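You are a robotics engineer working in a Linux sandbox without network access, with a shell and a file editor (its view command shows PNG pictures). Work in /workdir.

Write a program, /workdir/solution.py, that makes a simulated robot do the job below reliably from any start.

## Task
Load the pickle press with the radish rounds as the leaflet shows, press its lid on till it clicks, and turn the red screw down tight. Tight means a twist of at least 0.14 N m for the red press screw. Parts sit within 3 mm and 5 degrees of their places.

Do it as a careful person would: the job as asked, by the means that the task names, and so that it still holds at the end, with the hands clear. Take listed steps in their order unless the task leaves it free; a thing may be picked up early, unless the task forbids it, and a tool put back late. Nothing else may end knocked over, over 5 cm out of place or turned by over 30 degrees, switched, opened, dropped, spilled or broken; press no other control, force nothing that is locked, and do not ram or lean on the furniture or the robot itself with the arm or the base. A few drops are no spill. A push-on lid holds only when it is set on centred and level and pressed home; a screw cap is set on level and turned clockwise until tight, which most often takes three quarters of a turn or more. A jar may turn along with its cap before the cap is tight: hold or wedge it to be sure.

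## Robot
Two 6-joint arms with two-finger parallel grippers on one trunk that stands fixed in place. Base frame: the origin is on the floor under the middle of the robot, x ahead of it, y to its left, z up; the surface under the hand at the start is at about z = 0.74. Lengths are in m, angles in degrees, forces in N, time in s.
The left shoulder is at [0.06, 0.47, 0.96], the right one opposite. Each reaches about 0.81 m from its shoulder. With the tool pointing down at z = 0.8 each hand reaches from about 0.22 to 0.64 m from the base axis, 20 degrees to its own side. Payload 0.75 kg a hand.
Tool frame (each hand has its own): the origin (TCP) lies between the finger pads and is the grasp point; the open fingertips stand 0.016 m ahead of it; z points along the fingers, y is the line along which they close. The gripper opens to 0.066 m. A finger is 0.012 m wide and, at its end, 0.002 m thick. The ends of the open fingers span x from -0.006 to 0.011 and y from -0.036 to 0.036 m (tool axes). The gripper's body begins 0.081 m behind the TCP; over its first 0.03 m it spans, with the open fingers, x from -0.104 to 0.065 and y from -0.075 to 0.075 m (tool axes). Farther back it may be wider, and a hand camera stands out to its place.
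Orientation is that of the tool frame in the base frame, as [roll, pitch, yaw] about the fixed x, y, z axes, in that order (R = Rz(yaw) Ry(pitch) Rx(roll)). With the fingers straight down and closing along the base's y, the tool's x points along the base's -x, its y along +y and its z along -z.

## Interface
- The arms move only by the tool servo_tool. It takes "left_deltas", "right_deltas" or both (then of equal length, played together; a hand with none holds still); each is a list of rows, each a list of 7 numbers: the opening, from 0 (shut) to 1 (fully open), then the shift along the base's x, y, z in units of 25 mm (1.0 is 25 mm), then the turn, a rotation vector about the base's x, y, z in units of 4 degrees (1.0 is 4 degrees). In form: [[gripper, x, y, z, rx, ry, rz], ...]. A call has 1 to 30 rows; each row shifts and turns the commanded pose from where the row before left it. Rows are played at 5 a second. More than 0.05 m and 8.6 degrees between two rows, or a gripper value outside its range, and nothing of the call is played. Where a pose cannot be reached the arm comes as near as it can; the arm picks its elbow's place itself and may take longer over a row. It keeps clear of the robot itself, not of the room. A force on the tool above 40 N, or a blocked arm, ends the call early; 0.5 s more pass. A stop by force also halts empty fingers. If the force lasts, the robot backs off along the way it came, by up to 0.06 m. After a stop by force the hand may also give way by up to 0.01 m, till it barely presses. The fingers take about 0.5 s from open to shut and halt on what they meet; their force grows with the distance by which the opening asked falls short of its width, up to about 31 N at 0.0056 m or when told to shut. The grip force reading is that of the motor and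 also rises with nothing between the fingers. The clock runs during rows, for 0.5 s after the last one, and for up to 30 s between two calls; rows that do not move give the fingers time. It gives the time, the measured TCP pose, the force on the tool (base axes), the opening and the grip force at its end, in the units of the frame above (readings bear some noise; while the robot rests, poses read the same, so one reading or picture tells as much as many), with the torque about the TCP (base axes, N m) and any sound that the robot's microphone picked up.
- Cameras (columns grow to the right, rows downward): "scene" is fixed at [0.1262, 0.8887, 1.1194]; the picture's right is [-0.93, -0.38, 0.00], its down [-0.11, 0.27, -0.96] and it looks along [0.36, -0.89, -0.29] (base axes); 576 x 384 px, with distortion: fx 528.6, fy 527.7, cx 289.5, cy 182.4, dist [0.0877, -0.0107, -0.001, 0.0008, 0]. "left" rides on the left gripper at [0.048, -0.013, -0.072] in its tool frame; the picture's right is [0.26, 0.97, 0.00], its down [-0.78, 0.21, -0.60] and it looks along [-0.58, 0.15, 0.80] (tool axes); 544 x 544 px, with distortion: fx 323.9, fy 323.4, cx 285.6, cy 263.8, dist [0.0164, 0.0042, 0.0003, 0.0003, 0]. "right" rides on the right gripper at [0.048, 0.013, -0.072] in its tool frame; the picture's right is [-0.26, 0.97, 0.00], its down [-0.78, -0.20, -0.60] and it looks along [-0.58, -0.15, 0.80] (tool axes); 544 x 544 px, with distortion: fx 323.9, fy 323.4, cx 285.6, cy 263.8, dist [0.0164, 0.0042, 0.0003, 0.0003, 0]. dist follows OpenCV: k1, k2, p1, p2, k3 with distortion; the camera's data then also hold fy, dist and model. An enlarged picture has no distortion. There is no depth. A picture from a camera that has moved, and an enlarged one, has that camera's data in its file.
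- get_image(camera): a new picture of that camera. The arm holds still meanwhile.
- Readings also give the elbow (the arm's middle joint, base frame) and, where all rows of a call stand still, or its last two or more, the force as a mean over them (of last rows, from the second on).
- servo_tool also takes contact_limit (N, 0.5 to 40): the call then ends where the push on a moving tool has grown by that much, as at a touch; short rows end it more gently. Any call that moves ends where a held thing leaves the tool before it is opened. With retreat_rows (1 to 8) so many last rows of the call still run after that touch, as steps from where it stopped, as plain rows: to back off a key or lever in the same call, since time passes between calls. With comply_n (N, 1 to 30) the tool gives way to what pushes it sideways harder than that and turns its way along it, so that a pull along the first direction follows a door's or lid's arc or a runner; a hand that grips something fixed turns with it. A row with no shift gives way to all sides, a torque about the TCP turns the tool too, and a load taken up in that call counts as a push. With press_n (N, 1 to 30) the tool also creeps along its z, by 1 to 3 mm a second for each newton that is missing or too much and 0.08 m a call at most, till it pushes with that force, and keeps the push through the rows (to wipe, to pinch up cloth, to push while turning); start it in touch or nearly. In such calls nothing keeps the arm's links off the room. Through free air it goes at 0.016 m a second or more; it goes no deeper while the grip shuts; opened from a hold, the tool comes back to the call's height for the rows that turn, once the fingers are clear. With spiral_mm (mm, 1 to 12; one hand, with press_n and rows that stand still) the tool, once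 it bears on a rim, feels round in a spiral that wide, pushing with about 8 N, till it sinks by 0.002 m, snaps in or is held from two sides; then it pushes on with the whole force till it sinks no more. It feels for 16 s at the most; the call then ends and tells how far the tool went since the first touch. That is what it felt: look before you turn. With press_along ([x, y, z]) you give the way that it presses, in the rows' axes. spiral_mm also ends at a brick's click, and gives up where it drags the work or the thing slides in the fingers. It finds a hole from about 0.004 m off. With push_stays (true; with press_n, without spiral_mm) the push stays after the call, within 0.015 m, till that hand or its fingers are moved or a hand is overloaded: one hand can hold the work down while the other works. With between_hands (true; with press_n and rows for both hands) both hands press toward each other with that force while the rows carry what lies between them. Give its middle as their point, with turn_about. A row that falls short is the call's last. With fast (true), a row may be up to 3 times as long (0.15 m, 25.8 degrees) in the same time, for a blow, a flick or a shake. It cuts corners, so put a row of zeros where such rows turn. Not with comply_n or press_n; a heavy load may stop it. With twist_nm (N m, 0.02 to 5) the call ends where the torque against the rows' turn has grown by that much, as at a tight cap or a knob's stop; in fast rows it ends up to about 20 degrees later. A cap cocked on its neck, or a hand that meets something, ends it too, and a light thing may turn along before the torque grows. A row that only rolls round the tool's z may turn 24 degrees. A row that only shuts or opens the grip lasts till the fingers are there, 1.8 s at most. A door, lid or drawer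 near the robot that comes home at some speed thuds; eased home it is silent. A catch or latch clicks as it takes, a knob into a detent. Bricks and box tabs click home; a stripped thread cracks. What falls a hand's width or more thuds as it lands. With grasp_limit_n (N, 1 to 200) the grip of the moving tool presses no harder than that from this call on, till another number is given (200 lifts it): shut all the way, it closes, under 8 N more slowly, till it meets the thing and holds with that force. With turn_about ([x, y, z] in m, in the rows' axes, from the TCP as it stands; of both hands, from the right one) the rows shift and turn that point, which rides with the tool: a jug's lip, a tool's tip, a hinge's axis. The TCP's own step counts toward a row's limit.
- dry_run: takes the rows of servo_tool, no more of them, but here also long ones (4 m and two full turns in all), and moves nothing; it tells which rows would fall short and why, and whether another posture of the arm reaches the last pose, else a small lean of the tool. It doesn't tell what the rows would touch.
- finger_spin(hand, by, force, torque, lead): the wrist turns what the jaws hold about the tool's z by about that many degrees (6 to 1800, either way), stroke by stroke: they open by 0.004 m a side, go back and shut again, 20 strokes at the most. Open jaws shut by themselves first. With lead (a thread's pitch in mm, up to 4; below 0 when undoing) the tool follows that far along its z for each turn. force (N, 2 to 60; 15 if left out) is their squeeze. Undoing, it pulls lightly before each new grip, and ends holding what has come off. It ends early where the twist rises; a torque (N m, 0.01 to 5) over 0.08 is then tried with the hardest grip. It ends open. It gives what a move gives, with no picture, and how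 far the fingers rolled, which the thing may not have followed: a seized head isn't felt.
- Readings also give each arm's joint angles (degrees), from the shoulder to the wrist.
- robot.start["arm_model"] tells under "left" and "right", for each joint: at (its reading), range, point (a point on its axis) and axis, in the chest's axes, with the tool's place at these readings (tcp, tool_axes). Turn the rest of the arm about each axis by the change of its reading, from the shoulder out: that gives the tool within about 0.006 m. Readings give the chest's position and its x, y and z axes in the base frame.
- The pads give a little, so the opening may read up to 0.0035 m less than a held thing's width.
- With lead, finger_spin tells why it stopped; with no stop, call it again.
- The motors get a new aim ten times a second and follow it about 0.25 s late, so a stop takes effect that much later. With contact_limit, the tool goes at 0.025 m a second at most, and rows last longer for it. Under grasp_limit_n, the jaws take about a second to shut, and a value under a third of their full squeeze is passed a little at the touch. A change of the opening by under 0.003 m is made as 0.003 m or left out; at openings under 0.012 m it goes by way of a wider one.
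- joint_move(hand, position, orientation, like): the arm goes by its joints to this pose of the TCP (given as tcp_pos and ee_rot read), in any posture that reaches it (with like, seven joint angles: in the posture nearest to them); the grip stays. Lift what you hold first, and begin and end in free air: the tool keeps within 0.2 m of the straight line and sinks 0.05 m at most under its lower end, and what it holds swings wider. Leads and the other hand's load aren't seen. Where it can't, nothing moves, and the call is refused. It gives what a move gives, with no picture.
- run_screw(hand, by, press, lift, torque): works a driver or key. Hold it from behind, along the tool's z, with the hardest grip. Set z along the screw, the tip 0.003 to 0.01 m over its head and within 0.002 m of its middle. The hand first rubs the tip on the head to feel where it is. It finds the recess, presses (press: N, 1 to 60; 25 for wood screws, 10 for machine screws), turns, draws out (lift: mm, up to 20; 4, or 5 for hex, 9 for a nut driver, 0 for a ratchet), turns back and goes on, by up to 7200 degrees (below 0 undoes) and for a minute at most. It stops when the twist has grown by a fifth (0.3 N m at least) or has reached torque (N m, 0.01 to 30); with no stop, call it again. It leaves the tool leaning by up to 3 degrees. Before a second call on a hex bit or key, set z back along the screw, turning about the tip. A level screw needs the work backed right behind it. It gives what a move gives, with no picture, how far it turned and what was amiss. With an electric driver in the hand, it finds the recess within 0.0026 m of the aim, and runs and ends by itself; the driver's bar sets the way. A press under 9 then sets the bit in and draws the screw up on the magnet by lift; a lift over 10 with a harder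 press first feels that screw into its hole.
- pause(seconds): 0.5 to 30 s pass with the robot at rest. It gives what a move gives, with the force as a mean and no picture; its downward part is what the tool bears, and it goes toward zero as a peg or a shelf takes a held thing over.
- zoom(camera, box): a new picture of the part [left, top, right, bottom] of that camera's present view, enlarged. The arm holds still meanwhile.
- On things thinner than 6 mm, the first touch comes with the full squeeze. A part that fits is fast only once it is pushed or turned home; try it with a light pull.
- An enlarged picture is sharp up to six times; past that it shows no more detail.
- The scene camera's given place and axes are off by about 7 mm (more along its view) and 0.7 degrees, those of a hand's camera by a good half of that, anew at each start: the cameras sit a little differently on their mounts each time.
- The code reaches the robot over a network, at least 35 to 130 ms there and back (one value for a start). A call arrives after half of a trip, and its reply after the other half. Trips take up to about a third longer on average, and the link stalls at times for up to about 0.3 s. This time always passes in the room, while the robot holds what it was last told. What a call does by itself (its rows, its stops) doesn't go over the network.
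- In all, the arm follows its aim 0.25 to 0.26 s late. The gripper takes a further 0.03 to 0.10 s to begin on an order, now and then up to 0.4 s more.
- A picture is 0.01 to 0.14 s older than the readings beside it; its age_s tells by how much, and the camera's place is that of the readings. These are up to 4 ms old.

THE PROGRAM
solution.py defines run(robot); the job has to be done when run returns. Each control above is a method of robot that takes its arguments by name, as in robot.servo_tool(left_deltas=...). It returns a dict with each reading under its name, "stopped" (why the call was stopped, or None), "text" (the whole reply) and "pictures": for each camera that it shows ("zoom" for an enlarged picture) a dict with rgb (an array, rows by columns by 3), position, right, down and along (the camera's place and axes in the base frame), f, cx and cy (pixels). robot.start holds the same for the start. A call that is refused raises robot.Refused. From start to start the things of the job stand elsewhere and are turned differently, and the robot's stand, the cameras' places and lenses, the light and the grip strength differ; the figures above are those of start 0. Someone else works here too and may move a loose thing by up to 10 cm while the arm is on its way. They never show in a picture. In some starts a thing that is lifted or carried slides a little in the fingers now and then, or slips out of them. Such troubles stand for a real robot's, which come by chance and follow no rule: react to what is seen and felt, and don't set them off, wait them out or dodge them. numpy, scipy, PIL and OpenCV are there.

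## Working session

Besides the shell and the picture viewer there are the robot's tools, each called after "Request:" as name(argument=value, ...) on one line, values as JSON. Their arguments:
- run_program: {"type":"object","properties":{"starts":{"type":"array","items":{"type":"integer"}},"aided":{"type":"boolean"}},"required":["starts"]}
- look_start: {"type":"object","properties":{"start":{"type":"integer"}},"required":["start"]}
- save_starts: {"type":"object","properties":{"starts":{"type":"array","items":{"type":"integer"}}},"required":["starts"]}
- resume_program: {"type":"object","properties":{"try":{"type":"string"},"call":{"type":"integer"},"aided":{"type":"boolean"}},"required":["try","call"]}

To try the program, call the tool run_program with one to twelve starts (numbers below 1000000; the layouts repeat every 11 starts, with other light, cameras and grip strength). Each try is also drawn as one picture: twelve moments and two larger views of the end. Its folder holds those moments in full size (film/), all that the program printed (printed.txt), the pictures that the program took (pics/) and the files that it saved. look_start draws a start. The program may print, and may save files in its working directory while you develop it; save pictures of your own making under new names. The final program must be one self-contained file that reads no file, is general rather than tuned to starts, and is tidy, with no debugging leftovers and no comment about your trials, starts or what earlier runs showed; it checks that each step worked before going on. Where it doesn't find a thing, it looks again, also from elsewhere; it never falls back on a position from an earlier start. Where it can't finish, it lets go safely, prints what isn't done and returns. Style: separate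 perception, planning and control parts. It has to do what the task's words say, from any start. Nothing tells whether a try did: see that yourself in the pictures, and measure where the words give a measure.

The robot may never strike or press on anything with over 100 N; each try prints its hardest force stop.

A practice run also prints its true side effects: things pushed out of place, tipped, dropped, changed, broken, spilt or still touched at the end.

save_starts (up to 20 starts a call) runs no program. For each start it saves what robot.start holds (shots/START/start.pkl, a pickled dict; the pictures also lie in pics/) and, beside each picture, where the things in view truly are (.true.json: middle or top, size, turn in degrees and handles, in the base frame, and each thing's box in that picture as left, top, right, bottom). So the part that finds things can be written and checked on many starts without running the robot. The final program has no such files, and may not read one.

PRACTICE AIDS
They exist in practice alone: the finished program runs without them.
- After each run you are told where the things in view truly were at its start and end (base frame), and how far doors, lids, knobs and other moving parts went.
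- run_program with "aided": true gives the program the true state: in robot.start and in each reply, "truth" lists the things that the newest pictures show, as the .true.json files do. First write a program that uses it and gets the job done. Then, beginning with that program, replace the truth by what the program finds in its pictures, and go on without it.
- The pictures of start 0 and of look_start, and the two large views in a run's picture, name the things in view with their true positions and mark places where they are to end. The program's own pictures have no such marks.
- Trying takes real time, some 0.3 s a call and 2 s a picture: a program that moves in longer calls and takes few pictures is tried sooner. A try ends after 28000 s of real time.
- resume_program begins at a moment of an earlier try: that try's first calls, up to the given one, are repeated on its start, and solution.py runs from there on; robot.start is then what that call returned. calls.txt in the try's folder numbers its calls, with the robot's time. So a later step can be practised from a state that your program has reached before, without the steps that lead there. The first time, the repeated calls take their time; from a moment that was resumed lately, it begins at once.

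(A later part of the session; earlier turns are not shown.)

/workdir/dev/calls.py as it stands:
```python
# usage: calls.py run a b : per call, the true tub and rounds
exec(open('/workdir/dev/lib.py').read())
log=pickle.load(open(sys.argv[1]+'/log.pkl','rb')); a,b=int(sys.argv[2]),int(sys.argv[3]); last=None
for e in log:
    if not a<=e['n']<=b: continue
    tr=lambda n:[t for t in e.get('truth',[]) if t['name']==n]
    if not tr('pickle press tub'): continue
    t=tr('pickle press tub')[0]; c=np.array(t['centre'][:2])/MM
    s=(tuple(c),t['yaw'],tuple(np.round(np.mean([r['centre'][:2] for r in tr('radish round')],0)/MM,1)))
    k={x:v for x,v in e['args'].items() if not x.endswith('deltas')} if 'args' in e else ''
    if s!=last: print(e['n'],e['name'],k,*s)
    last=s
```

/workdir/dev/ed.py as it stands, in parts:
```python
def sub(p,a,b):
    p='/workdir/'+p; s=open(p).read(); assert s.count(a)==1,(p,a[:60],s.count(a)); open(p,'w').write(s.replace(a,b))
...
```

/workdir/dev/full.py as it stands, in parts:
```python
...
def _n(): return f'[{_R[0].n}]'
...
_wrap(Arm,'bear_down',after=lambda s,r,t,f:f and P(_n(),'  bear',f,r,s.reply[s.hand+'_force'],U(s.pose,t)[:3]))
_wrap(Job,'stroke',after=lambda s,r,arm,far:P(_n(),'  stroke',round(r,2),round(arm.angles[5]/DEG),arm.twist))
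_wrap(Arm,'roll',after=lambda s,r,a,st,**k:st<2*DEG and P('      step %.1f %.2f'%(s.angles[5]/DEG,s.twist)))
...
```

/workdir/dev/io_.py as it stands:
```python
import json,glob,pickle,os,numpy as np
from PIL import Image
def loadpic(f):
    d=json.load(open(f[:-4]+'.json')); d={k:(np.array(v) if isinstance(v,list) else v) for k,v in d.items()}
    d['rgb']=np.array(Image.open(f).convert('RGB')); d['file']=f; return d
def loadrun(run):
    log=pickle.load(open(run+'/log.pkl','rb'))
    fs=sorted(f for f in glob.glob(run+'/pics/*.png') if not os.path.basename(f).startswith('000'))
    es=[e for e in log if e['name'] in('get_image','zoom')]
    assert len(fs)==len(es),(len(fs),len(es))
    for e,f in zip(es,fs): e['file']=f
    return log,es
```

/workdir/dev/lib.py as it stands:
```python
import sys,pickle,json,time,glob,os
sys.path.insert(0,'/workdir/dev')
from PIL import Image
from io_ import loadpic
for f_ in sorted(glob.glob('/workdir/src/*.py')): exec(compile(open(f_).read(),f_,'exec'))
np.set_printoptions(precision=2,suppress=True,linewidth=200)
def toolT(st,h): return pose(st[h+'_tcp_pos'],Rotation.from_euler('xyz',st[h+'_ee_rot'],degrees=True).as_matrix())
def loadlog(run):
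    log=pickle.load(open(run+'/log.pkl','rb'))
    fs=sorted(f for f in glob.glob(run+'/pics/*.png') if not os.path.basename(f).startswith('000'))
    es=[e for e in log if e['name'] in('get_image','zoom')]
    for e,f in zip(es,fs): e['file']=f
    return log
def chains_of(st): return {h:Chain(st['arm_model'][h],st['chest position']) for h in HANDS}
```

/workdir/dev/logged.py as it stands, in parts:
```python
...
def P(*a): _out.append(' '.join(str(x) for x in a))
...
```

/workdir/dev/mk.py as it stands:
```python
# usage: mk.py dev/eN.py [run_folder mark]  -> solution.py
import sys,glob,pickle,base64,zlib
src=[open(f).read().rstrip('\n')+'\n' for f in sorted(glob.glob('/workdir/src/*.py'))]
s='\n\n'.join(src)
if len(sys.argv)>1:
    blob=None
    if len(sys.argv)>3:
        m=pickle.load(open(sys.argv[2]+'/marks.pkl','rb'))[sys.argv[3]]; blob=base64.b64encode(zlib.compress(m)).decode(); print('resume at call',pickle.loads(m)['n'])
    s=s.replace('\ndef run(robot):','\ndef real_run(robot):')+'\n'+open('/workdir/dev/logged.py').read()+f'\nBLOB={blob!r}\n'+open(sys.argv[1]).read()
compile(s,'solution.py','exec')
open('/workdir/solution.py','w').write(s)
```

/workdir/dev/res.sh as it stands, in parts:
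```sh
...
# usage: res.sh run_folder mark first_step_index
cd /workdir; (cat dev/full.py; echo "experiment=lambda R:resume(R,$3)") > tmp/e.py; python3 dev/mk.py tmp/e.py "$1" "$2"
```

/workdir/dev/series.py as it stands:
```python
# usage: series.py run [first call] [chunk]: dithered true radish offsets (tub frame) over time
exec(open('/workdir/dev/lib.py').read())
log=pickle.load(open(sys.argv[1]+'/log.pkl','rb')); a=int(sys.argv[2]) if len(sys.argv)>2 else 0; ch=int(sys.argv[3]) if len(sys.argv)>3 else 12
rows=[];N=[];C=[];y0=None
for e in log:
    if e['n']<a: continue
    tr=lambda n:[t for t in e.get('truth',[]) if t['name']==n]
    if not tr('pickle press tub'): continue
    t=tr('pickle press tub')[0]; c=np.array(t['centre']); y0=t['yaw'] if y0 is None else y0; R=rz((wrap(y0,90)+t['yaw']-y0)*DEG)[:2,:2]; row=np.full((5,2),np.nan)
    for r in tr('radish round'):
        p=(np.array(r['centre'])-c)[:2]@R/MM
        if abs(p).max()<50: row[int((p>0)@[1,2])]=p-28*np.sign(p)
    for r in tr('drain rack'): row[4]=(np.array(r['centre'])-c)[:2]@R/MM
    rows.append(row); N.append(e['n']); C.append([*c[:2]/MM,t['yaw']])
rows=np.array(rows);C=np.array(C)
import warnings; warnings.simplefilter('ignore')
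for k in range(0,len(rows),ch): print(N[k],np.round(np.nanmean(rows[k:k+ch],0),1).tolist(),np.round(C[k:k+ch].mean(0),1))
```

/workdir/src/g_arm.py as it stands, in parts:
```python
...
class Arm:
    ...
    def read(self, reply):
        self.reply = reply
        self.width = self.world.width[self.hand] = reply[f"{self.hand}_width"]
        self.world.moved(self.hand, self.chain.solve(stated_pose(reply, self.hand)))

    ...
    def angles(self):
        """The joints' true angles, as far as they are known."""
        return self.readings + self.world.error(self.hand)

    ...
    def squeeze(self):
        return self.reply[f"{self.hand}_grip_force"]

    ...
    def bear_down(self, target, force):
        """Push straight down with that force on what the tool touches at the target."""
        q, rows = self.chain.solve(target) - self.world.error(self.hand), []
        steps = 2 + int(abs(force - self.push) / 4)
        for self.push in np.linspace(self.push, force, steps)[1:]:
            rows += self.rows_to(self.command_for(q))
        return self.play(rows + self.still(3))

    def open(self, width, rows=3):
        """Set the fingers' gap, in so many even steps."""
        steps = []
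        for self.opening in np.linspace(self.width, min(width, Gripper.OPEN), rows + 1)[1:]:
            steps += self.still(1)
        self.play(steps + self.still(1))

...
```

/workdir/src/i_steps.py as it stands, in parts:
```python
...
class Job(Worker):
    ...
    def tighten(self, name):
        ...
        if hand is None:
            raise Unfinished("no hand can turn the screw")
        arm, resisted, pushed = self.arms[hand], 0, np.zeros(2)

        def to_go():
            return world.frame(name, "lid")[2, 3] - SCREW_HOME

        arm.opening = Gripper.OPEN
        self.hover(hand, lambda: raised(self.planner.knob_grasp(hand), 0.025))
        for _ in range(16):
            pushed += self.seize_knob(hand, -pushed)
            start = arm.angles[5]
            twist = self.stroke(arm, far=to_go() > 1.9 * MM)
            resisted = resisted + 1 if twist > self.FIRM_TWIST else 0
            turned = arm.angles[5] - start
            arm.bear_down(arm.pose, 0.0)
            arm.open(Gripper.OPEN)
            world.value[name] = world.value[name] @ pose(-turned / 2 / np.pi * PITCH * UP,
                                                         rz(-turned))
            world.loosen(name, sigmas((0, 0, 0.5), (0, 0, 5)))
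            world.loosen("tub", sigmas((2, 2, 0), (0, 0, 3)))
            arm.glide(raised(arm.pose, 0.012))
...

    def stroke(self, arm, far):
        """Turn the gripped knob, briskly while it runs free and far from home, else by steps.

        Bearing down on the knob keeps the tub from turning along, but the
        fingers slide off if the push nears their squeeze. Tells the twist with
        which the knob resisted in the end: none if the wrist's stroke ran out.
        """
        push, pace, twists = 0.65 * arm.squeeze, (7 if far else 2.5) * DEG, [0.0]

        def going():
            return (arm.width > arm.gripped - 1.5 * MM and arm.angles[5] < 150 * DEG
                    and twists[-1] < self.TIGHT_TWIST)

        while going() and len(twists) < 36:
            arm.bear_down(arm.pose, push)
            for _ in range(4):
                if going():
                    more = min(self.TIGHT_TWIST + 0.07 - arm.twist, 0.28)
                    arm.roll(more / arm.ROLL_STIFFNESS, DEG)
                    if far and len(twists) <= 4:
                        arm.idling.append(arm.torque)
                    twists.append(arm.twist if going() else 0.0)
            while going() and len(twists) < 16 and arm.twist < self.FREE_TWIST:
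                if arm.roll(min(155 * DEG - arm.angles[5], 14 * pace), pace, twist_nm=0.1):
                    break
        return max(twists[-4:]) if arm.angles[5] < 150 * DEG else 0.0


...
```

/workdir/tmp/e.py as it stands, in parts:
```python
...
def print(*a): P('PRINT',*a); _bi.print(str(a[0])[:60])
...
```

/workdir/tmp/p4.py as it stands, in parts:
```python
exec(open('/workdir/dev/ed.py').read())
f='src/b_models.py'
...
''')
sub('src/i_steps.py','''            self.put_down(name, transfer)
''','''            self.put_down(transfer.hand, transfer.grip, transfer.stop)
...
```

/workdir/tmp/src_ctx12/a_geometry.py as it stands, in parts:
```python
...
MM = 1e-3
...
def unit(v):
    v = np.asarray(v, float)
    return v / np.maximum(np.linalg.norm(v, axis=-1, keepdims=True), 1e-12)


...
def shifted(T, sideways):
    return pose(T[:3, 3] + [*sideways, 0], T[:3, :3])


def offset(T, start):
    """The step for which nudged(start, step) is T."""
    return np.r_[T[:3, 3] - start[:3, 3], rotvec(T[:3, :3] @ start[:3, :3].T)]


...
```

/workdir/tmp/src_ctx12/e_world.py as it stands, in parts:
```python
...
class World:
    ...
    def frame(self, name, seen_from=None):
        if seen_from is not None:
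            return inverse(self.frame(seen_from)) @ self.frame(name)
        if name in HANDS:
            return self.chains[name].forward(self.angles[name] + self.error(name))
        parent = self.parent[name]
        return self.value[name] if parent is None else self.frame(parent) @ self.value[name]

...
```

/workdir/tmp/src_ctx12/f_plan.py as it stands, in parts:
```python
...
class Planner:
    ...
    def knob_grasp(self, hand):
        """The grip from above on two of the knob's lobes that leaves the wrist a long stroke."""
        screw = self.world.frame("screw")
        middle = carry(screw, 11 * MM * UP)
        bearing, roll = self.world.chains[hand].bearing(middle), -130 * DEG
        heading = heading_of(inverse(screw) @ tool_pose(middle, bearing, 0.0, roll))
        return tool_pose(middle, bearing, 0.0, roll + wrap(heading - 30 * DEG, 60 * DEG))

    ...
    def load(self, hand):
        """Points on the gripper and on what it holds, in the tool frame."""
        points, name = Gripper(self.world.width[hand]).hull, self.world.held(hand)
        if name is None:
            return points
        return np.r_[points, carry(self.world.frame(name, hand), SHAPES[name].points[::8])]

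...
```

Request:
run_program(starts=[231,232], aided=true)

```text
start 231: the program ran to its end; ended at 890 s after 331 calls; force stops 0; side effects: pickle screw on the floor; picture: runs/055_start231/film.png
truly, at the start (base frame, m): pickle press tub middle [0.442, 0.082, 0.773], turned -90.0 degrees; drain rack middle [0.31, 0.095, 0.753], turned -88.0 degrees; pressure plate middle [0.314, 0.222, 0.751], turned -88.0 degrees; radish round middle [0.35, -0.068, 0.755], turned -105.0 degrees; radish round middle [0.576, 0.023, 0.751], turned 79.0 degrees; radish round middle [0.408, -0.05, 0.759], turned -90.0 degrees; radish round middle [0.58, -0.048, 0.751], turned 79.0 degrees; pickle press lid middle [0.455, 0.261, 0.757], turned -86.0 degrees; red press screw middle [0.598, 0.239, 0.761], turned 84.0 degrees; steel tea infuser middle [0.283, -0.13, 0.762], turned -90.0 degrees; tea ball middle [0.353, -0.13, 0.751], turned -90.0 degrees; blue guest cup middle [0.423, -0.13, 0.773], turned -90.0 degrees; radish dish middle [0.395, -0.025, 0.744], turned -90.0 degrees; wooden saucer middle [0.523, -0.13, 0.746], turned -90.0 degrees; screw holder middle [0.565, 0.17, 0.755], turned -90.0 degrees; pink napkin middle [0.367, -0.33, 0.746], its own corners [[0.253, -0.239, 0.744], [0.266, -0.483, 0.753], [0.369, -0.256, 0.745], [0.502, -0.224, 0.744]], 66% lying open
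truly, at the end (base frame, m): pickle press tub middle [0.441, 0.083, 0.773], turned -90.0 degrees; drain rack middle [0.442, 0.082, 0.756], turned -91.0 degrees; pressure plate middle [0.442, 0.083, 0.783], turned -90.0 degrees; radish round middle [0.469, 0.112, 0.761], turned -25.0 degrees; radish round middle [0.413, 0.057, 0.761], turned -61.0 degrees; radish round middle [0.469, 0.054, 0.761], turned -29.0 degrees; radish round middle [0.414, 0.111, 0.761], turned -140.0 degrees; pickle press lid middle [0.44, 0.083, 0.816], turned -90.0 degrees; red press screw middle [0.69, 0.504, 0.015], turned -164.0 degrees; pink napkin middle [0.367, -0.33, 0.746], its own corners [[0.253, -0.239, 0.744], [0.266, -0.483, 0.753], [0.369, -0.256, 0.745], [0.502, -0.224, 0.744]], 66% lying open; steel tea infuser middle [0.283, -0.13, 0.762], turned -90.0 degrees; blue guest cup middle [0.423, -0.13, 0.773], turned -90.0 degrees
the lid is not where it was; trying again
the screw slipped out of the fingers; trying again
Stopped: can't find the screw. Not done: stand the screw in

start 232: the program ran to its end; ended at 1107 s after 558 calls; force stops 0; side effects: none; picture: runs/055_start232/film.png
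truly, at the start (base frame, m): pickle press tub middle [0.446, -0.045, 0.773], turned -94.0 degrees; drain rack middle [0.291, -0.037, 0.753], turned -94.0 degrees; pressure plate middle [0.29, 0.115, 0.751], turned -91.0 degrees; radish round middle [0.269, -0.178, 0.757], turned -29.0 degrees; radish round middle [0.377, -0.164, 0.759], turned -92.0 degrees; radish round middle [0.479, -0.181, 0.759], turned 114.0 degrees; radish round middle [0.56, -0.192, 0.755], turned -51.0 degrees; pickle press lid middle [0.45, 0.114, 0.757], turned -79.0 degrees; red press screw middle [0.609, -0.101, 0.761], turned 30.0 degrees; steel tea infuser middle [0.283, -0.28, 0.762], turned -90.0 degrees; blue guest cup middle [0.423, -0.28, 0.773], turned -90.0 degrees; tea ball middle [0.353, -0.28, 0.751], turned -90.0 degrees; radish dish middle [0.412, -0.165, 0.744], turned -92.0 degrees; wooden saucer middle [0.523, -0.28, 0.746], turned -90.0 degrees; pink napkin middle [0.367, -0.48, 0.746], its own corners [[0.253, -0.389, 0.744], [0.267, -0.633, 0.753], [0.369, -0.406, 0.745], [0.502, -0.374, 0.744]], 66% lying open; blue cup lid middle [0.62, -0.31, 0.755], turned -90.0 degrees
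truly, at the end (base frame, m): pickle press tub middle [0.422, -0.056, 0.773], turned -95.0 degrees; drain rack middle [0.422, -0.057, 0.756], turned -95.0 degrees; pressure plate middle [0.422, -0.057, 0.783], turned -95.0 degrees; radish round middle [0.446, -0.087, 0.761], turned 129.0 degrees; radish round middle [0.39, -0.083, 0.761], turned 8.0 degrees; pickle press lid middle [0.422, -0.056, 0.816], turned -5.0 degrees; red press screw middle [0.422, -0.056, 0.823], turned 54.0 degrees; steel tea infuser middle [0.283, -0.28, 0.762], turned -90.0 degrees; pink napkin middle [0.367, -0.48, 0.746], its own corners [[0.253, -0.389, 0.744], [0.267, -0.633, 0.753], [0.369, -0.406, 0.745], [0.502, -0.374, 0.744]], 66% lying open; tea ball middle [0.353, -0.28, 0.751], turned -90.0 degrees; blue guest cup middle [0.423, -0.28, 0.773], turned -90.0 degrees; wooden saucer middle [0.523, -0.28, 0.746], turned -90.0 degrees; radish dish middle [0.412, -0.165, 0.744], turned -92.0 degrees
the radish 3 doesn't lie flat in its quarter; trying again
the screw is not between the fingers; trying again
The press is loaded, its lid has clicked and the screw is ti
```

```bash
cd /workdir; export OMP_NUM_THREADS=1; sed -n '/MARK stand_screw/,$p' runs/055_start231/out.txt | cut -c1-150 | head -50; grep -n "screw" runs/055_start231/out.txt | grep -E "TAKE|took|MARK"; echo; grep -E "SEIZE|PRINT|MARK tighten" runs/055_start232/out.txt; python3 dev/creep.py runs/055_start232; python3 dev/fin.py runs/055_start232
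```

```text
MARK stand_screw screw call 271
[271] TAKE screw 5.2 left faces head -10 vert 12 stop
    [273] left sees screw: True 73/91 s=6 [-0.1  2.4 -0.9  0.1 -0.2 -0.2]
    [275] left sees screw: True 73/92 s=4 [ 0.2  0.8 -1.4  0.1  0.2 -0.1]
[276]   follows True [ 0.2 -0.7  1.4 -0.  -0.1 -0. ]
    [279] left sees screw: True 53/74 s=3 [ 0.4  2.   1.  -0.1  2.   1.9]
[279]   took 0.0151 [ 1.   0.5  1.7  2.4 -0.2 -0.8]
[279] PUT_DOWN left
  [280] servo_tool {'stopped': 'stopped in row 5 (left hand): the held thing left the tool; the commanded pose is now the measured one', 'stopped in r
  [281] pause {'heard': 'thud'}
PRINT the screw slipped out of the fingers; trying again
[281] LET_GO
[281] RELOCATE screw
    [283] left sees lid: True 48/48 s=1 [-0.4 -0.  -1.  -0.1 -0.2  0.2]
    [287] right sees lid: True 76/76 s=2 [-0.7 -1.1  0.7 -0.1 -0.1  0.1]
    [291] left sees lid: True 125/125 s=2 [-0.2 -0.4  0.9  0.1 -0.1 -0. ]
    [294] right sees lid: True 110/110 s=2 [ 0.2 -0.7  0.7 -0.1  0.   0.1]
[294] SURVEY
    [297] left sees lid: True 39/39 s=1 [ 0.2 -1.3  0.1  0.1  0.  -0. ]
    [299] left sees lid: True 109/109 s=2 [ 0.3 -0.9  1.   0.   0.1  0.1]
    [301] left sees lid: True 89/89 s=1 [-0.3  0.2 -0.7  0.  -0.1 -0. ]
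    [306] right sees lid: True 45/45 s=2 [-0.1 -1.   1.2 -0.   0.  -0.2]
    [310] left sees lid: True 53/53 s=1 [ 0.6 -1.   0.7  0.   0.1  0. ]
    [314] left sees lid: True 40/40 s=2 [-1.5  0.8 -0.8 -0.1 -0.2  0. ]
    [318] left sees lid: True 99/99 s=1 [ 0.5 -0.8  0.4  0.1  0.   0. ]
    [321] right sees lid: True 28/28 s=1 [ 0.5 -1.2 -0.2  0.1  0.1 -0.1]
PRINT Stopped: can't find the screw. Not done: stand the screw in the lid; turn the screw tight.
[329] LET_GO
END 331
331:MARK lay_out screw call 226
372:MARK stand_screw screw call 271
373:[271] TAKE screw 5.2 left faces head -10 vert 12 stop

PRINT the radish 3 doesn't lie flat in its quarter; trying again
PRINT the screw is not between the fingers; trying again
MARK tighten screw call 333
[343]   SEIZE wanted [-0. -0.] got [-0.2 -0.5] line [ 0.45 -0.9 ]
[365]   SEIZE wanted [0.2 0.5] got [-0.6 -0.3] line [ 0.22 -0.98]
[386]   SEIZE wanted [0.8 0.7] got [ 0.2 -0.7] line [ 0.25 -0.97]
[409]   SEIZE wanted [0.6 1.4] got [-0.5  0.2] line [ 0.26 -0.97]
[430]   SEIZE wanted [1.2 1.3] got [-0.2  0.2] line [ 0.3  -0.95]
[463]   SEIZE wanted [1.3 1.1] got [-0.1  1.8] line [ 0.24 -0.97]
[495]   SEIZE wanted [ 1.4 -0.7] got [-1.   0.4] line [ 0.27 -0.96]
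[524]   SEIZE wanted [ 2.4 -1.1] got [-0.9 -0.8] line [ 0.24 -0.97]
PRINT The press is loaded, its lid has clicked and the screw is tight.
232 r rad/tan [-21.   8.] {'free': 0, 'shut': 3, 'bear1': 1, 'step': 0, 'brisk': 18, 'unbear': 1, 'open': 0, 'rebear': 0}
{'free': 0, 'shut': 3, 'bear1': 1, 'step': 0, 'brisk': 18, 'unbear': 1, 'open': 0, 'rebear': 0}
{'free': 0, 'shut': 15, 'bear1': 1, 'step': 2, 'brisk': 40, 'unbear': 1, 'open': 0, 'rebear': 0}
232 early [1.1 1.  1.2 2. ] late [1.6 1.6 1.4 2.4] from rack [1.2 1.8 0.7 1.8] shift [-0.2 -0.5] rack [ 0.4 -1. ] [ 0.2 -1. ] drags 3
```

View /workdir/runs/055_start231/film.png

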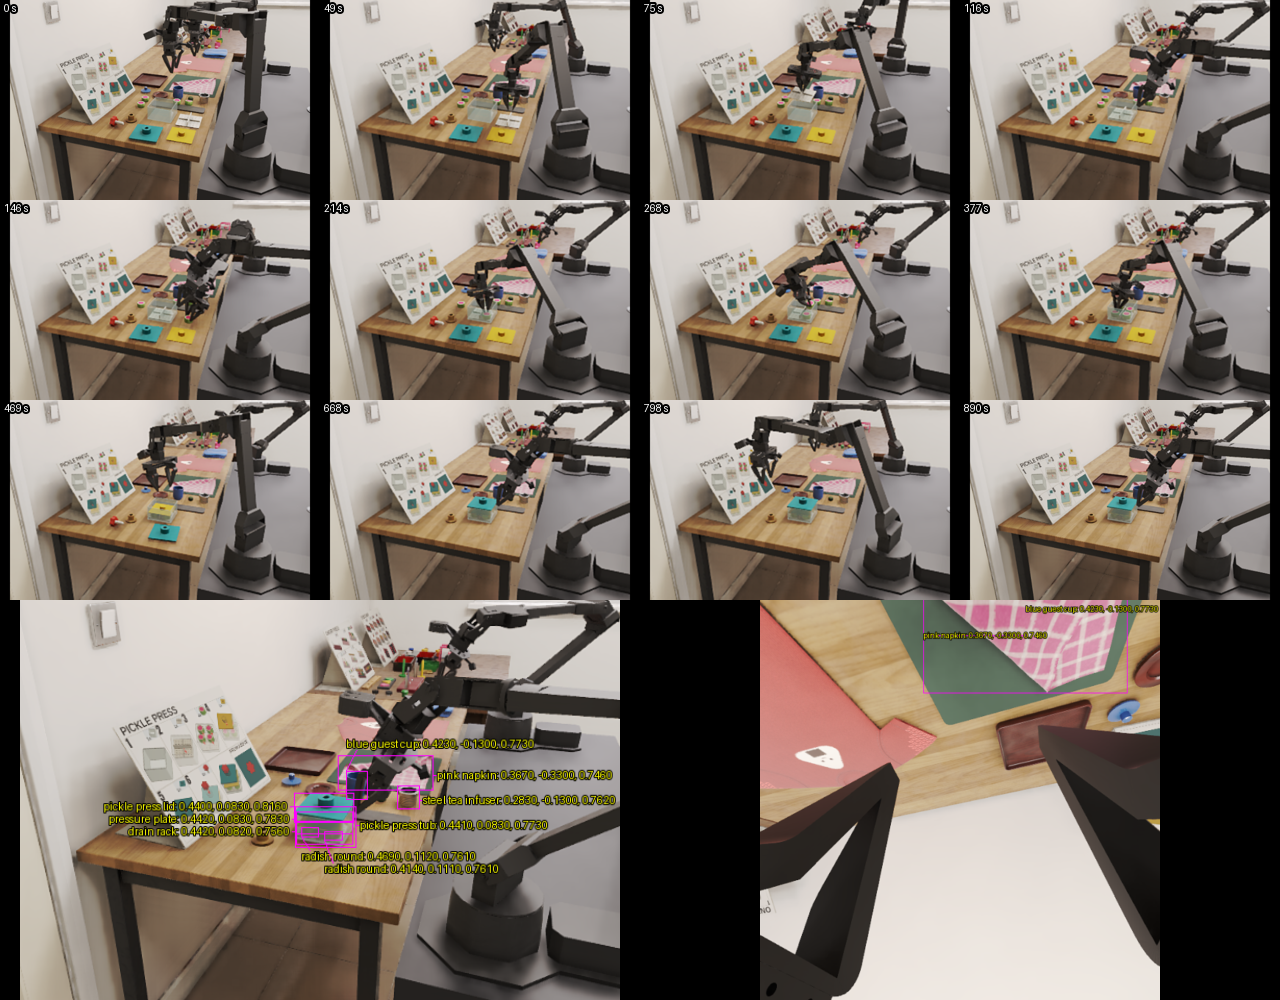

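```bash
cd /workdir; export OMP_NUM_THREADS=1; python3 - <<'EOF'
exec(open('/workdir/dev/lib.py').read())
log=pickle.load(open('runs/055_start231/log.pkl','rb'))
for e in log:
    if 275<=e['n']<=284:
        rows=e['args'].get('left_deltas')
        print(e['n'],e['name'],e.get('time'),np.round(np.array(e.get('left_tcp_pos',[0,0,0]))/MM,1),e.get('left_width'),e.get('left_grip_force'),[ (t['centre'],t.get('yaw')) for t in e.get('truth',[]) if 'press screw' in t['name']])
        if e['n']==280: print(np.round(np.array(rows)[:,1:]*[25,25,25,4,4,4],0))
EOF
grep -l "slipped" runs/*/out.txt | wc -l; grep -B3 "slipped" runs/0[3-5]*/out.txt | grep -E "stopped in row" | sed -E 's/runs.([0-9]+_start[0-9]+).*\[([0-9]+)\].*stopped in row ([0-9]+) \((\w+).*/\1 call \2 row \3 \4/' | head -50; grep -h "PRINT the .* slipped" runs/0[3-5]*/out.txt | sed -E 's/ [0-9] / /' | sort | uniq -c; ls -d runs/0[3-5]* | wc -l
```

```text
275 get_image None [0. 0. 0.] None None [([0.598, 0.239, 0.761], 84.0)]
276 servo_tool 553.3 [617.2 239.9 789.3] 0.029 0.1 [([0.598, 0.239, 0.761], 84.0)]
277 servo_tool 554.9 [618.1 239.4 789.5] 0.0151 23.7 [([0.599, 0.239, 0.761], 84.0)]
278 servo_tool 558.0 [619.2 238.6 830.1] 0.0151 23.8 [([0.601, 0.238, 0.801], 85.0)]
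279 get_image None [0. 0. 0.] None None [([0.601, 0.238, 0.801], 85.0)]
280 servo_tool 559.9 [618.6 238.8 903.2] 0.0 0.0 [([0.658, 0.379, 0.724], -161.0)]
[[  3.   0.  27.  -1.  -1.   0.]
 [ -1.   1.  20.   0.  -0.  -0.]
 [ -1.   0.  20.   0.  -0.  -0.]
 [ -1.   0.  15.   0.  -0.  -0.]
 [-10.  -2.  -5.   1.   1.   2.]
 [ -8.  -0.  -1.   1.   1.   3.]
 [ -8.  -0.  -1.   1.   0.   3.]
 [ -9.  -1.  -1.   1.   0.   3.]
 [ -9.  -1.  -1.   1.   0.   3.]
 [-10.  -1.  -1.   1.   0.   3.]
 [-11.  -1.  -1.   1.  -0.   3.]
 [-11.  -1.  -1.   1.  -0.   3.]
 [-12.  -1.  -1.   1.  -0.   3.]
 [-12.  -1.  -1.   1.  -1.   3.]
 [-13.  -1.  -1.   1.  -1.   3.]
 [-13.  -1.  -1.   1.  -1.   3.]
 [-13.  -1.  -1.   1.  -1.   3.]
 [-13.  -1.  -1.   1.  -1.   3.]
 [-12.  -1.  -1.   0.  -1.   3.]
 [-12.  -1.  -1.   0.  -1.   3.]
 [-11.  -1.  -1.   0.  -1.   2.]
 [-11.  -1.  -1.   0.  -1.   2.]
 [-10.  -1.  -1.  -0.  -1.   2.]
 [ -9.  -0.  -1.  -0.  -1.   2.]
 [ -9.  -0.  -1.  -0.  -1.   2.]
 [ -8.  -0.  -0.  -0.  -1.   1.]
 [ -8.  -0.  -0.  -0.  -1.   1.]
 [ -8.  -0.  -0.  -0.  -1.   1.]
 [ -1.   1. -22.   1.   1.   0.]
 [ -0.   0. -18.   0.  -0.   0.]]
281 pause 562.0 [620.1 238.2 903.3] 0.0 0.1 [([0.69, 0.504, 0.015], -164.0)]
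282 servo_tool 566.7 [527.4 229.1 957. ] 0.0655 0.0 [([0.69, 0.504, 0.015], -164.0)]
283 get_image None [0. 0. 0.] None None [([0.69, 0.504, 0.015], -164.0)]
284 servo_tool 582.5 [ 272.1  414.5 1012.7] 0.0655 0.0 [([0.69, 0.504, 0.015], -164.0)]
23
runs/030_start111/out.txt-PRINT the right arm was stopped: stopped in row 30 (right hand): the held thing left the tool; the commanded pose is now the measured one; trying again
runs/030_start112/out.txt-PRINT the right arm was stopped: stopped in row 6 (right hand): the held thing left the tool; the commanded pose is now the measured one; trying again
030_start115 call 157 row 8 right
runs/030_start118/out.txt-PRINT the right arm was stopped: stopped in row 12 (right hand): the held thing left the tool; the commanded pose is now the measured one; trying again
030_start118 call 138 row 7 right
031_start118 call 328 row 13 left
035_start126 call 51 row 7 right
036_start135 call 257 row 11 left
038_start142 call 24 row 7 left
038_start144 call 182 row 6 right
038_start144 call 286 row 6 right
040_start152 call 238 row 9 left
040_start157 call 214 row 7 left
042_start164 call 323 row 8 left
043_start166 call 108 row 8 right
051_start152 call 176 row 13 left
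052_start223 call 227 row 6 right
052_start224 call 36 row 6 right
052_start224 call 60 row 19 right
055_start231 call 280 row 5 left
      4 PRINT the lid slipped out of the fingers; trying again
      3 PRINT the plate slipped out of the fingers; trying again
      5 PRINT the rack slipped out of the fingers; trying again
     13 PRINT the radish slipped out of the fingers; trying again
      6 PRINT the screw slipped out of the fingers; trying again
94
```

```bash
cd /workdir; export OMP_NUM_THREADS=1; cat > dev/slips.py <<'EOF'
exec(open('/workdir/dev/lib.py').read())
import re
NAMES={'screw':'red press screw','lid':'pickle press lid','rack':'drain rack','plate':'pressure plate','radish':'radish round'}
for run in sys.argv[1:]:
    out=open(run+'/out.txt').read()
    ms=re.findall(r'\[(\d+)\] servo_tool \{.stopped.: .stopped in row (\d+) \((\w+) hand\): the held thing left.*\n(?:.*\n){0,2}PRINT the (\w+)',out)
    if not ms: continue
    log={e['n']:e for e in pickle.load(open(run+'/log.pkl','rb'))}
    for n,row,hand,name in ms:
        n=int(n); e=log[n]
        if 'truth' not in e or name not in NAMES: continue
        p=np.array(e[hand+'_tcp_pos']); prev=[log[k] for k in range(n-1,n-6,-1) if k in log and 'time' in log[k]]
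        g=lambda e:[np.array(t['centre']) for t in e.get('truth',[]) if t['name']==NAMES[name]]
        before=g(log[n-1]); held=max(before,key=lambda c:c[2]) if before else None
        others=[b for b in before if b is not held]
        res=[]
        for k in(n,n+1,n+3,n+5):
            c=[c for c in g(log.get(k,{})) if all(np.linalg.norm(c-o)>.01 for o in others)]
            res.append(np.round((c[0]-np.r_[p[:2],.74])/MM).tolist() if len(c)==1 else None)
        print(run[5:],name,'row',row,'tcp z %.0f'%(p[2]/MM-740),'went',np.round((p-prev[0][hand+'_tcp_pos'])/MM),'dt %.1f'%(e['time']-prev[0]['time']),res)
EOF
python3 dev/slips.py runs/03[6-9]* runs/04* runs/05*
```

```text
036_start135 lid row 11 tcp z 133 went [  -5. -152.   64.] dt 3.3 [[-2.0, 39.0, 83.0], [-2.0, 39.0, 83.0], [-2.0, 39.0, 83.0], [-2.0, 39.0, 83.0]]
038_start142 rack row 7 tcp z 65 went [ 0. -0. 31.] dt 2.4 [[2.0, 4.0, 13.0], [2.0, 4.0, 13.0], [2.0, 4.0, 13.0], [2.0, 4.0, 13.0]]
038_start144 radish row 6 tcp z 60 went [ 1.  1. 29.] dt 2.4 [[-97.0, 122.0, 21.0], [-97.0, 122.0, 21.0], [-97.0, 122.0, 21.0], [-97.0, 122.0, 21.0]]
038_start144 screw row 6 tcp z 153 went [-3.  2. 73.] dt 2.6 [[-132.0, -4.0, 20.0], [-142.0, 4.0, 21.0], [-142.0, 4.0, 21.0], [-142.0, 4.0, 21.0]]
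040_start152 plate row 9 tcp z 90 went [-0.  0. 36.] dt 2.7 [[-2.0, 4.0, 43.0], [-2.0, 4.0, 43.0], [-2.0, 4.0, 43.0], [-2.0, 4.0, 43.0]]
040_start157 plate row 7 tcp z 101 went [-108.    8.    9.] dt 2.9 [[-9.0, -24.0, 11.0], [-9.0, -24.0, 11.0], [-9.0, -24.0, 11.0], [-9.0, -24.0, 11.0]]
042_start164 radish row 8 tcp z 66 went [-1.  0. 33.] dt 2.8 [[-135.0, -21.0, 21.0], [-135.0, -21.0, 21.0], [-135.0, -21.0, 21.0], [-135.0, -21.0, 21.0]]
043_start166 radish row 8 tcp z 70 went [ 1. -0. 37.] dt 3.3 [[31.0, 98.0, 21.0], [31.0, 98.0, 21.0], [31.0, 98.0, 21.0], [31.0, 98.0, 21.0]]Traceback (most recent call last):
  File "/workdir/dev/slips.py", line 5, in <module>
    out=open(run+'/out.txt').read()
        ~~~~^^^^^^^^^^^^^^^^
FileNotFoundError: [Errno 2] No such file or directory: 'runs/044_start169/out.txt'
```

```bash
cd /workdir; export OMP_NUM_THREADS=1; python3 dev/calls.py runs/055_start232 333 470 | sed -E 's/np.float64//g; s/servo_tool//' | cut -c1-80 | head -70; sed -n '/\[343\]/,/\[365\]/p' runs/055_start232/out.txt | cut -c1-120
```

```text
333 get_image {'camera': 'right'} ((442.0), (-45.0)) -94.0 ((441.7), (-46.0))
341  {'grasp_limit_n': 6} ((442.0), (-46.0)) -94.0 ((441.5), (-46.7))
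342  {'grasp_limit_n': 200} ((442.0), (-46.0)) -94.0 ((441.5), (-46.5))
344  {} ((442.0), (-46.0)) -94.0 ((441.5), (-46.7))
346  {} ((442.0), (-46.0)) -94.0 ((441.2), (-47.0))
348  {} ((442.0), (-46.0)) -94.0 ((440.7), (-47.0))
349  {'twist_nm': 0.1} ((441.0), (-47.0)) -94.0 ((440.5), (-47.5))
350  {'twist_nm': 0.1} ((440.0), (-48.0)) -94.0 ((439.5), (-48.2))
351  {'twist_nm': 0.1} ((440.0), (-48.0)) -94.0 ((439.2), (-48.5))
353  {} ((440.0), (-48.0)) -94.0 ((439.2), (-48.2))
363  {'grasp_limit_n': 6} ((440.0), (-48.0)) -94.0 ((438.7), (-49.0))
364  {'grasp_limit_n': 200} ((439.0), (-48.0)) -94.0 ((438.7), (-49.0))
366  {} ((439.0), (-48.0)) -94.0 ((438.5), (-49.0))
372  {'twist_nm': 0.1} ((438.0), (-49.0)) -94.0 ((437.8), (-49.5))
373  {'twist_nm': 0.1} ((438.0), (-49.0)) -94.0 ((437.5), (-49.5))
374  {} ((438.0), (-49.0)) -94.0 ((437.0), (-50.0))
383  {'grasp_limit_n': 2} ((438.0), (-50.0)) -93.0 ((437.0), (-50.7))
385  {'grasp_limit_n': 200} ((438.0), (-50.0)) -93.0 ((437.0), (-50.5))
387  {} ((438.0), (-50.0)) -93.0 ((437.0), (-50.7))
391  {} ((438.0), (-50.0)) -93.0 ((436.7), (-50.7))
392  {'twist_nm': 0.1} ((435.0), (-53.0)) -94.0 ((434.5), (-53.8))
393  {'twist_nm': 0.1} ((435.0), (-53.0)) -94.0 ((434.0), (-54.0))
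394  {'twist_nm': 0.1} ((435.0), (-53.0)) -94.0 ((434.2), (-53.8))
406  {'grasp_limit_n': 2} ((435.0), (-52.0)) -94.0 ((434.0), (-53.2))
407  {'grasp_limit_n': 6} ((435.0), (-52.0)) -94.0 ((434.0), (-53.0))
408  {'grasp_limit_n': 200} ((435.0), (-52.0)) -94.0 ((434.2), (-53.0))
410  {} ((434.0), (-52.0)) -94.0 ((433.8), (-53.2))
411  {} ((434.0), (-53.0)) -94.0 ((433.5), (-53.2))
412  {} ((434.0), (-53.0)) -94.0 ((433.5), (-53.5))
415  {'twist_nm': 0.1} ((433.0), (-53.0)) -94.0 ((432.5), (-54.2))
416  {'twist_nm': 0.1} ((432.0), (-54.0)) -94.0 ((431.5), (-55.0))
433  {} ((432.0), (-54.0)) -94.0 ((431.0), (-55.0))
434  {} ((432.0), (-54.0)) -94.0 ((430.8), (-55.0))
436  {'twist_nm': 0.1} ((431.0), (-55.0)) -94.0 ((429.8), (-56.0))
437  {'twist_nm': 0.1} ((430.0), (-56.0)) -94.0 ((428.8), (-57.0))
438  {'twist_nm': 0.1} ((430.0), (-56.0)) -94.0 ((428.8), (-56.8))
440  {} ((429.0), (-56.0)) -94.0 ((428.8), (-56.8))
460  {'grasp_limit_n': 2} ((430.0), (-54.0)) -94.0 ((428.8), (-55.0))
462  {'grasp_limit_n': 200} ((429.0), (-54.0)) -94.0 ((428.8), (-55.0))
468  {} ((429.0), (-54.0)) -94.0 ((428.5), (-55.0))
469  {'twist_nm': 0.1} ((428.0), (-55.0)) -94.0 ((427.2), (-56.5))
470  {'twist_nm': 0.1} ((427.0), (-56.0)) -94.0 ((426.2), (-57.0))
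    [343] right sees lid: True 80/80 s=1 [ 0.6  0.4  0.3 -0.2 -0.   0.1]
[343]   SEIZE wanted [-0. -0.] got [-0.2 -0.5] line [ 0.45 -0.9 ]
[344]   bear 17.03 None [5.5, 5.7, 16.5] [ 1.5  0.4 -0.2]
      step -157.6 -0.07
      step -156.2 0.03
      step -155.0 -0.01
      step -154.1 -0.05
[349]   roll 98 -56 None 0.12 [10.1, 11.9, 15.5] z 107.7 tub [446.9 -40.8  -3.5]
[350]   roll 98 42 None 0.13 [2.0, 0.3, 12.9] z 107.7 tub [446.9 -40.8  -3.5]
[351]   roll 98 140 None 0.14 [7.5, 5.2, 15.9] z 107.7 tub [446.9 -40.8  -3.5]
[352]   roll 15 155 None 0.09 [6.5, 5.2, 16.9] z 107.7 tub [446.9 -40.8  -3.5]
[352]   stroke 0.0 155 -0.04000000000000001
    [358] right sees lid: True 93/103 s=3 [ 2.9  1.7  1.3  0.   0.1 -0. ]
    [358] right sees screw: True 89/89 s=1 [-0.  -0.  -0.3 -0.1 -0.2 -0.1]
    [360] right sees lid: True 78/79 s=1 [ 0.  -0.1 -0.1 -0.1  0.1  0. ]
    [360] right sees screw: True 93/95 s=0 [ 0.  -0.1 -0.   0.   0.1  0. ]
    [365] right sees lid: True 70/70 s=0 [ 0.3  0.5  0.3 -0.1 -0.1  0.1]
```

```bash
cd /workdir; export OMP_NUM_THREADS=1; cat > tmp/x.py <<'EOF'
exec(open('/workdir/dev/ed.py').read())
sub('src/i_steps.py','''knob_grasp(hand), 0.025))
''','''knob_grasp(hand), 0.025))
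        stand = world.frame("tub")
''')
sub('src/i_steps.py','''            start = arm.angles[5]
            twist = self.stroke(arm, far=to_go() > 1.9 * MM)
''','''            start, back = arm.angles[5], offset(stand, world.frame("tub"))[:2]
            twist = self.stroke(arm, min(0.5 * np.hypot(*back), 4 * MM) * unit(back),
                                far=to_go() > 1.9 * MM)
''')
sub('src/i_steps.py','def stroke(self, arm, far):','def stroke(self, arm, lean, far):')
sub('src/i_steps.py','''        fingers slide off if the push nears their squeeze. Tells the twist with
        which the knob resisted in the end: none if the wrist's stroke ran out.
''','''        fingers slide off if the push nears their squeeze. The push leans by a
        step against the tub's creeping. Tells the twist with which the knob
        resisted in the end: none if the wrist's stroke ran out.
''')
sub('src/i_steps.py','arm.bear_down(arm.pose, push)','arm.bear_down(shifted(arm.pose, lean), push)')
sub('dev/full.py','lambda s,r,arm,far:P(_n(),\'  stroke\',','lambda s,r,arm,lean,far:P(_n(),\'  stroke\',np.round(lean/MM,1),')
EOF
python3 tmp/x.py; grep -n "def unit" -A4 src/a_geometry.py; bash dev/res.sh runs/055_start232 'tighten screw' 8
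```

```text
9:def unit(v):
10-    v = np.asarray(v, float)
11-    return v / np.maximum(np.linalg.norm(v, axis=-1, keepdims=True), 1e-12)
12-
13-
resume at call 333
```

Request:
resume_program(try="055_start232", call=333, aided=true)

```text
start 232: the program ran to its end; ended at 1111 s after 233 calls; force stops 0; side effects: none; picture: runs/056_start232/film.png
truly, at the start (base frame, m): pickle press tub middle [0.446, -0.045, 0.773], turned -94.0 degrees; drain rack middle [0.291, -0.037, 0.753], turned -94.0 degrees; pressure plate middle [0.29, 0.115, 0.751], turned -91.0 degrees; radish round middle [0.269, -0.178, 0.757], turned -29.0 degrees; radish round middle [0.377, -0.164, 0.759], turned -92.0 degrees; radish round middle [0.479, -0.181, 0.759], turned 114.0 degrees; radish round middle [0.56, -0.192, 0.755], turned -51.0 degrees; pickle press lid middle [0.45, 0.114, 0.757], turned -79.0 degrees; red press screw middle [0.609, -0.101, 0.761], turned 30.0 degrees; steel tea infuser middle [0.283, -0.28, 0.762], turned -90.0 degrees; blue guest cup middle [0.423, -0.28, 0.773], turned -90.0 degrees; tea ball middle [0.353, -0.28, 0.751], turned -90.0 degrees; radish dish middle [0.412, -0.165, 0.744], turned -92.0 degrees; wooden saucer middle [0.523, -0.28, 0.746], turned -90.0 degrees; pink napkin middle [0.367, -0.48, 0.746], its own corners [[0.253, -0.389, 0.744], [0.267, -0.633, 0.753], [0.369, -0.406, 0.745], [0.502, -0.374, 0.744]], 66% lying open; blue cup lid middle [0.62, -0.31, 0.755], turned -90.0 degrees
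truly, at the end (base frame, m): pickle press tub middle [0.435, -0.044, 0.773], turned -99.0 degrees; drain rack middle [0.435, -0.045, 0.756], turned -99.0 degrees; pressure plate middle [0.435, -0.045, 0.783], turned -99.0 degrees; radish round middle [0.457, -0.076, 0.761], turned 124.0 degrees; radish round middle [0.413, -0.013, 0.761], turned -82.0 degrees; radish round middle [0.402, -0.068, 0.761], turned 4.0 degrees; pickle press lid middle [0.435, -0.044, 0.816], turned -10.0 degrees; red press screw middle [0.435, -0.044, 0.823], turned 35.0 degrees; steel tea infuser middle [0.283, -0.28, 0.762], turned -90.0 degrees; pink napkin middle [0.367, -0.48, 0.746], its own corners [[0.253, -0.389, 0.744], [0.267, -0.633, 0.753], [0.369, -0.406, 0.745], [0.502, -0.374, 0.744]], 66% lying open; tea ball middle [0.353, -0.28, 0.751], turned -90.0 degrees; blue guest cup middle [0.423, -0.28, 0.773], turned -90.0 degrees; wooden saucer middle [0.523, -0.28, 0.746], turned -90.0 degrees; radish dish middle [0.412, -0.165, 0.744], turned -92.0 degrees
```

```bash
cd /workdir; export OMP_NUM_THREADS=1; grep -E "SEIZE|  stroke|PRINT" runs/056_start232/out.txt; python3 dev/series.py runs/056_start232 0 25
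```

```text
[345]   SEIZE wanted [-0. -0.] got [-0.4 -1. ] line [ 0.45 -0.9 ]
[354]   stroke [0.3 0.5] 0.0 155 0.039999999999999994
[370]   SEIZE wanted [0.4 1. ] got [-1.2 -0.1] line [ 0.23 -0.97]
[378]   stroke [1.8 1.5] 0.0 153 -0.010000000000000009
[395]   SEIZE wanted [1.7 1.1] got [0.2 0.1] line [ 0.25 -0.97]
[403]   stroke [1.8 1.6] 0.0 152 0.009999999999999995
[417]   SEIZE wanted [1.4 1. ] got [-0.2  0.9] line [ 0.29 -0.96]
[426]   stroke [2.  0.9] 0.0 155 0.04000000000000001
[450]   SEIZE wanted [1.6 0.1] got [0.1 0.9] line [ 0.23 -0.97]
[458]   stroke [2.3 0.3] 0.0 153 0.01999999999999999
[482]   SEIZE wanted [ 1.6 -0.8] got [-0.8  0.4] line [ 0.26 -0.96]
[490]   stroke [3.8 0.6] 0.0 151 0.020000000000000004
[512]   SEIZE wanted [ 2.3 -1.2] got [-0.2 -0.1] line [ 0.29 -0.96]
[521]   stroke [4.  0.4] 0.0 155 0.06
[545]   SEIZE wanted [ 2.5 -1.1] got [-0.5  0.9] line [ 0.24 -0.97]
[556]   stroke [4.  0.1] 0.42 -77 0.42000000000000004
0 [[-0.8, -1.0], [-1.1, -0.2], [0.9, -0.8], [-0.9, -2.0], [0.6, -0.9]] [441.6 -46.2 -94. ]
358 [[-0.9, -0.9], [-1.1, -0.0], [0.9, -0.8], [-1.1, -1.8], [0.7, -0.9]] [439.6 -48.2 -94.5]
383 [[-0.7, -0.7], [-1.4, 0.1], [0.9, -0.5], [-1.2, -1.6], [0.5, -0.8]] [439.1 -48.5 -95. ]
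408 [[-0.8, -0.6], [-1.5, 0.2], [1.1, -0.2], [-0.8, -1.5], [0.7, -0.9]] [438.6 -47.2 -95. ]
433 [[-0.6, -0.6], [-1.4, 0.1], [1.3, -0.4], [-0.4, -1.6], [0.9, -0.9]] [437.9 -46.6 -95. ]
458 [[-1.1, -0.4], [-0.9, -0.3], [1.0, -0.8], [-0.6, -2.0], [0.2, -1.0]] [435.9 -46.8 -96. ]
483 [[-1.1, -1.2], [-1.1, -0.3], [0.8, -0.7], [-0.8, -2.0], [0.1, -1.0]] [435.2 -46.  -96. ]
508 [[-0.9, -0.8], [-1.1, -0.1], [0.8, -0.9], [-1.1, -1.8], [0.6, -0.9]] [434.4 -46.  -96.5]
533 [[-0.8, -0.9], [-0.9, -0.0], [0.8, -1.0], [-1.0, -1.6], [0.7, -0.9]] [434.  -45.3 -97.5]
558 [[-0.8, -0.9], [-1.3, -0.2], [1.4, -0.8], [-0.7, -2.4], [0.2, -1.0]] [435. -44. -99.]
```

```bash
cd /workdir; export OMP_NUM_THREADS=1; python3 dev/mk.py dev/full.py
```

```text
(no output)
```

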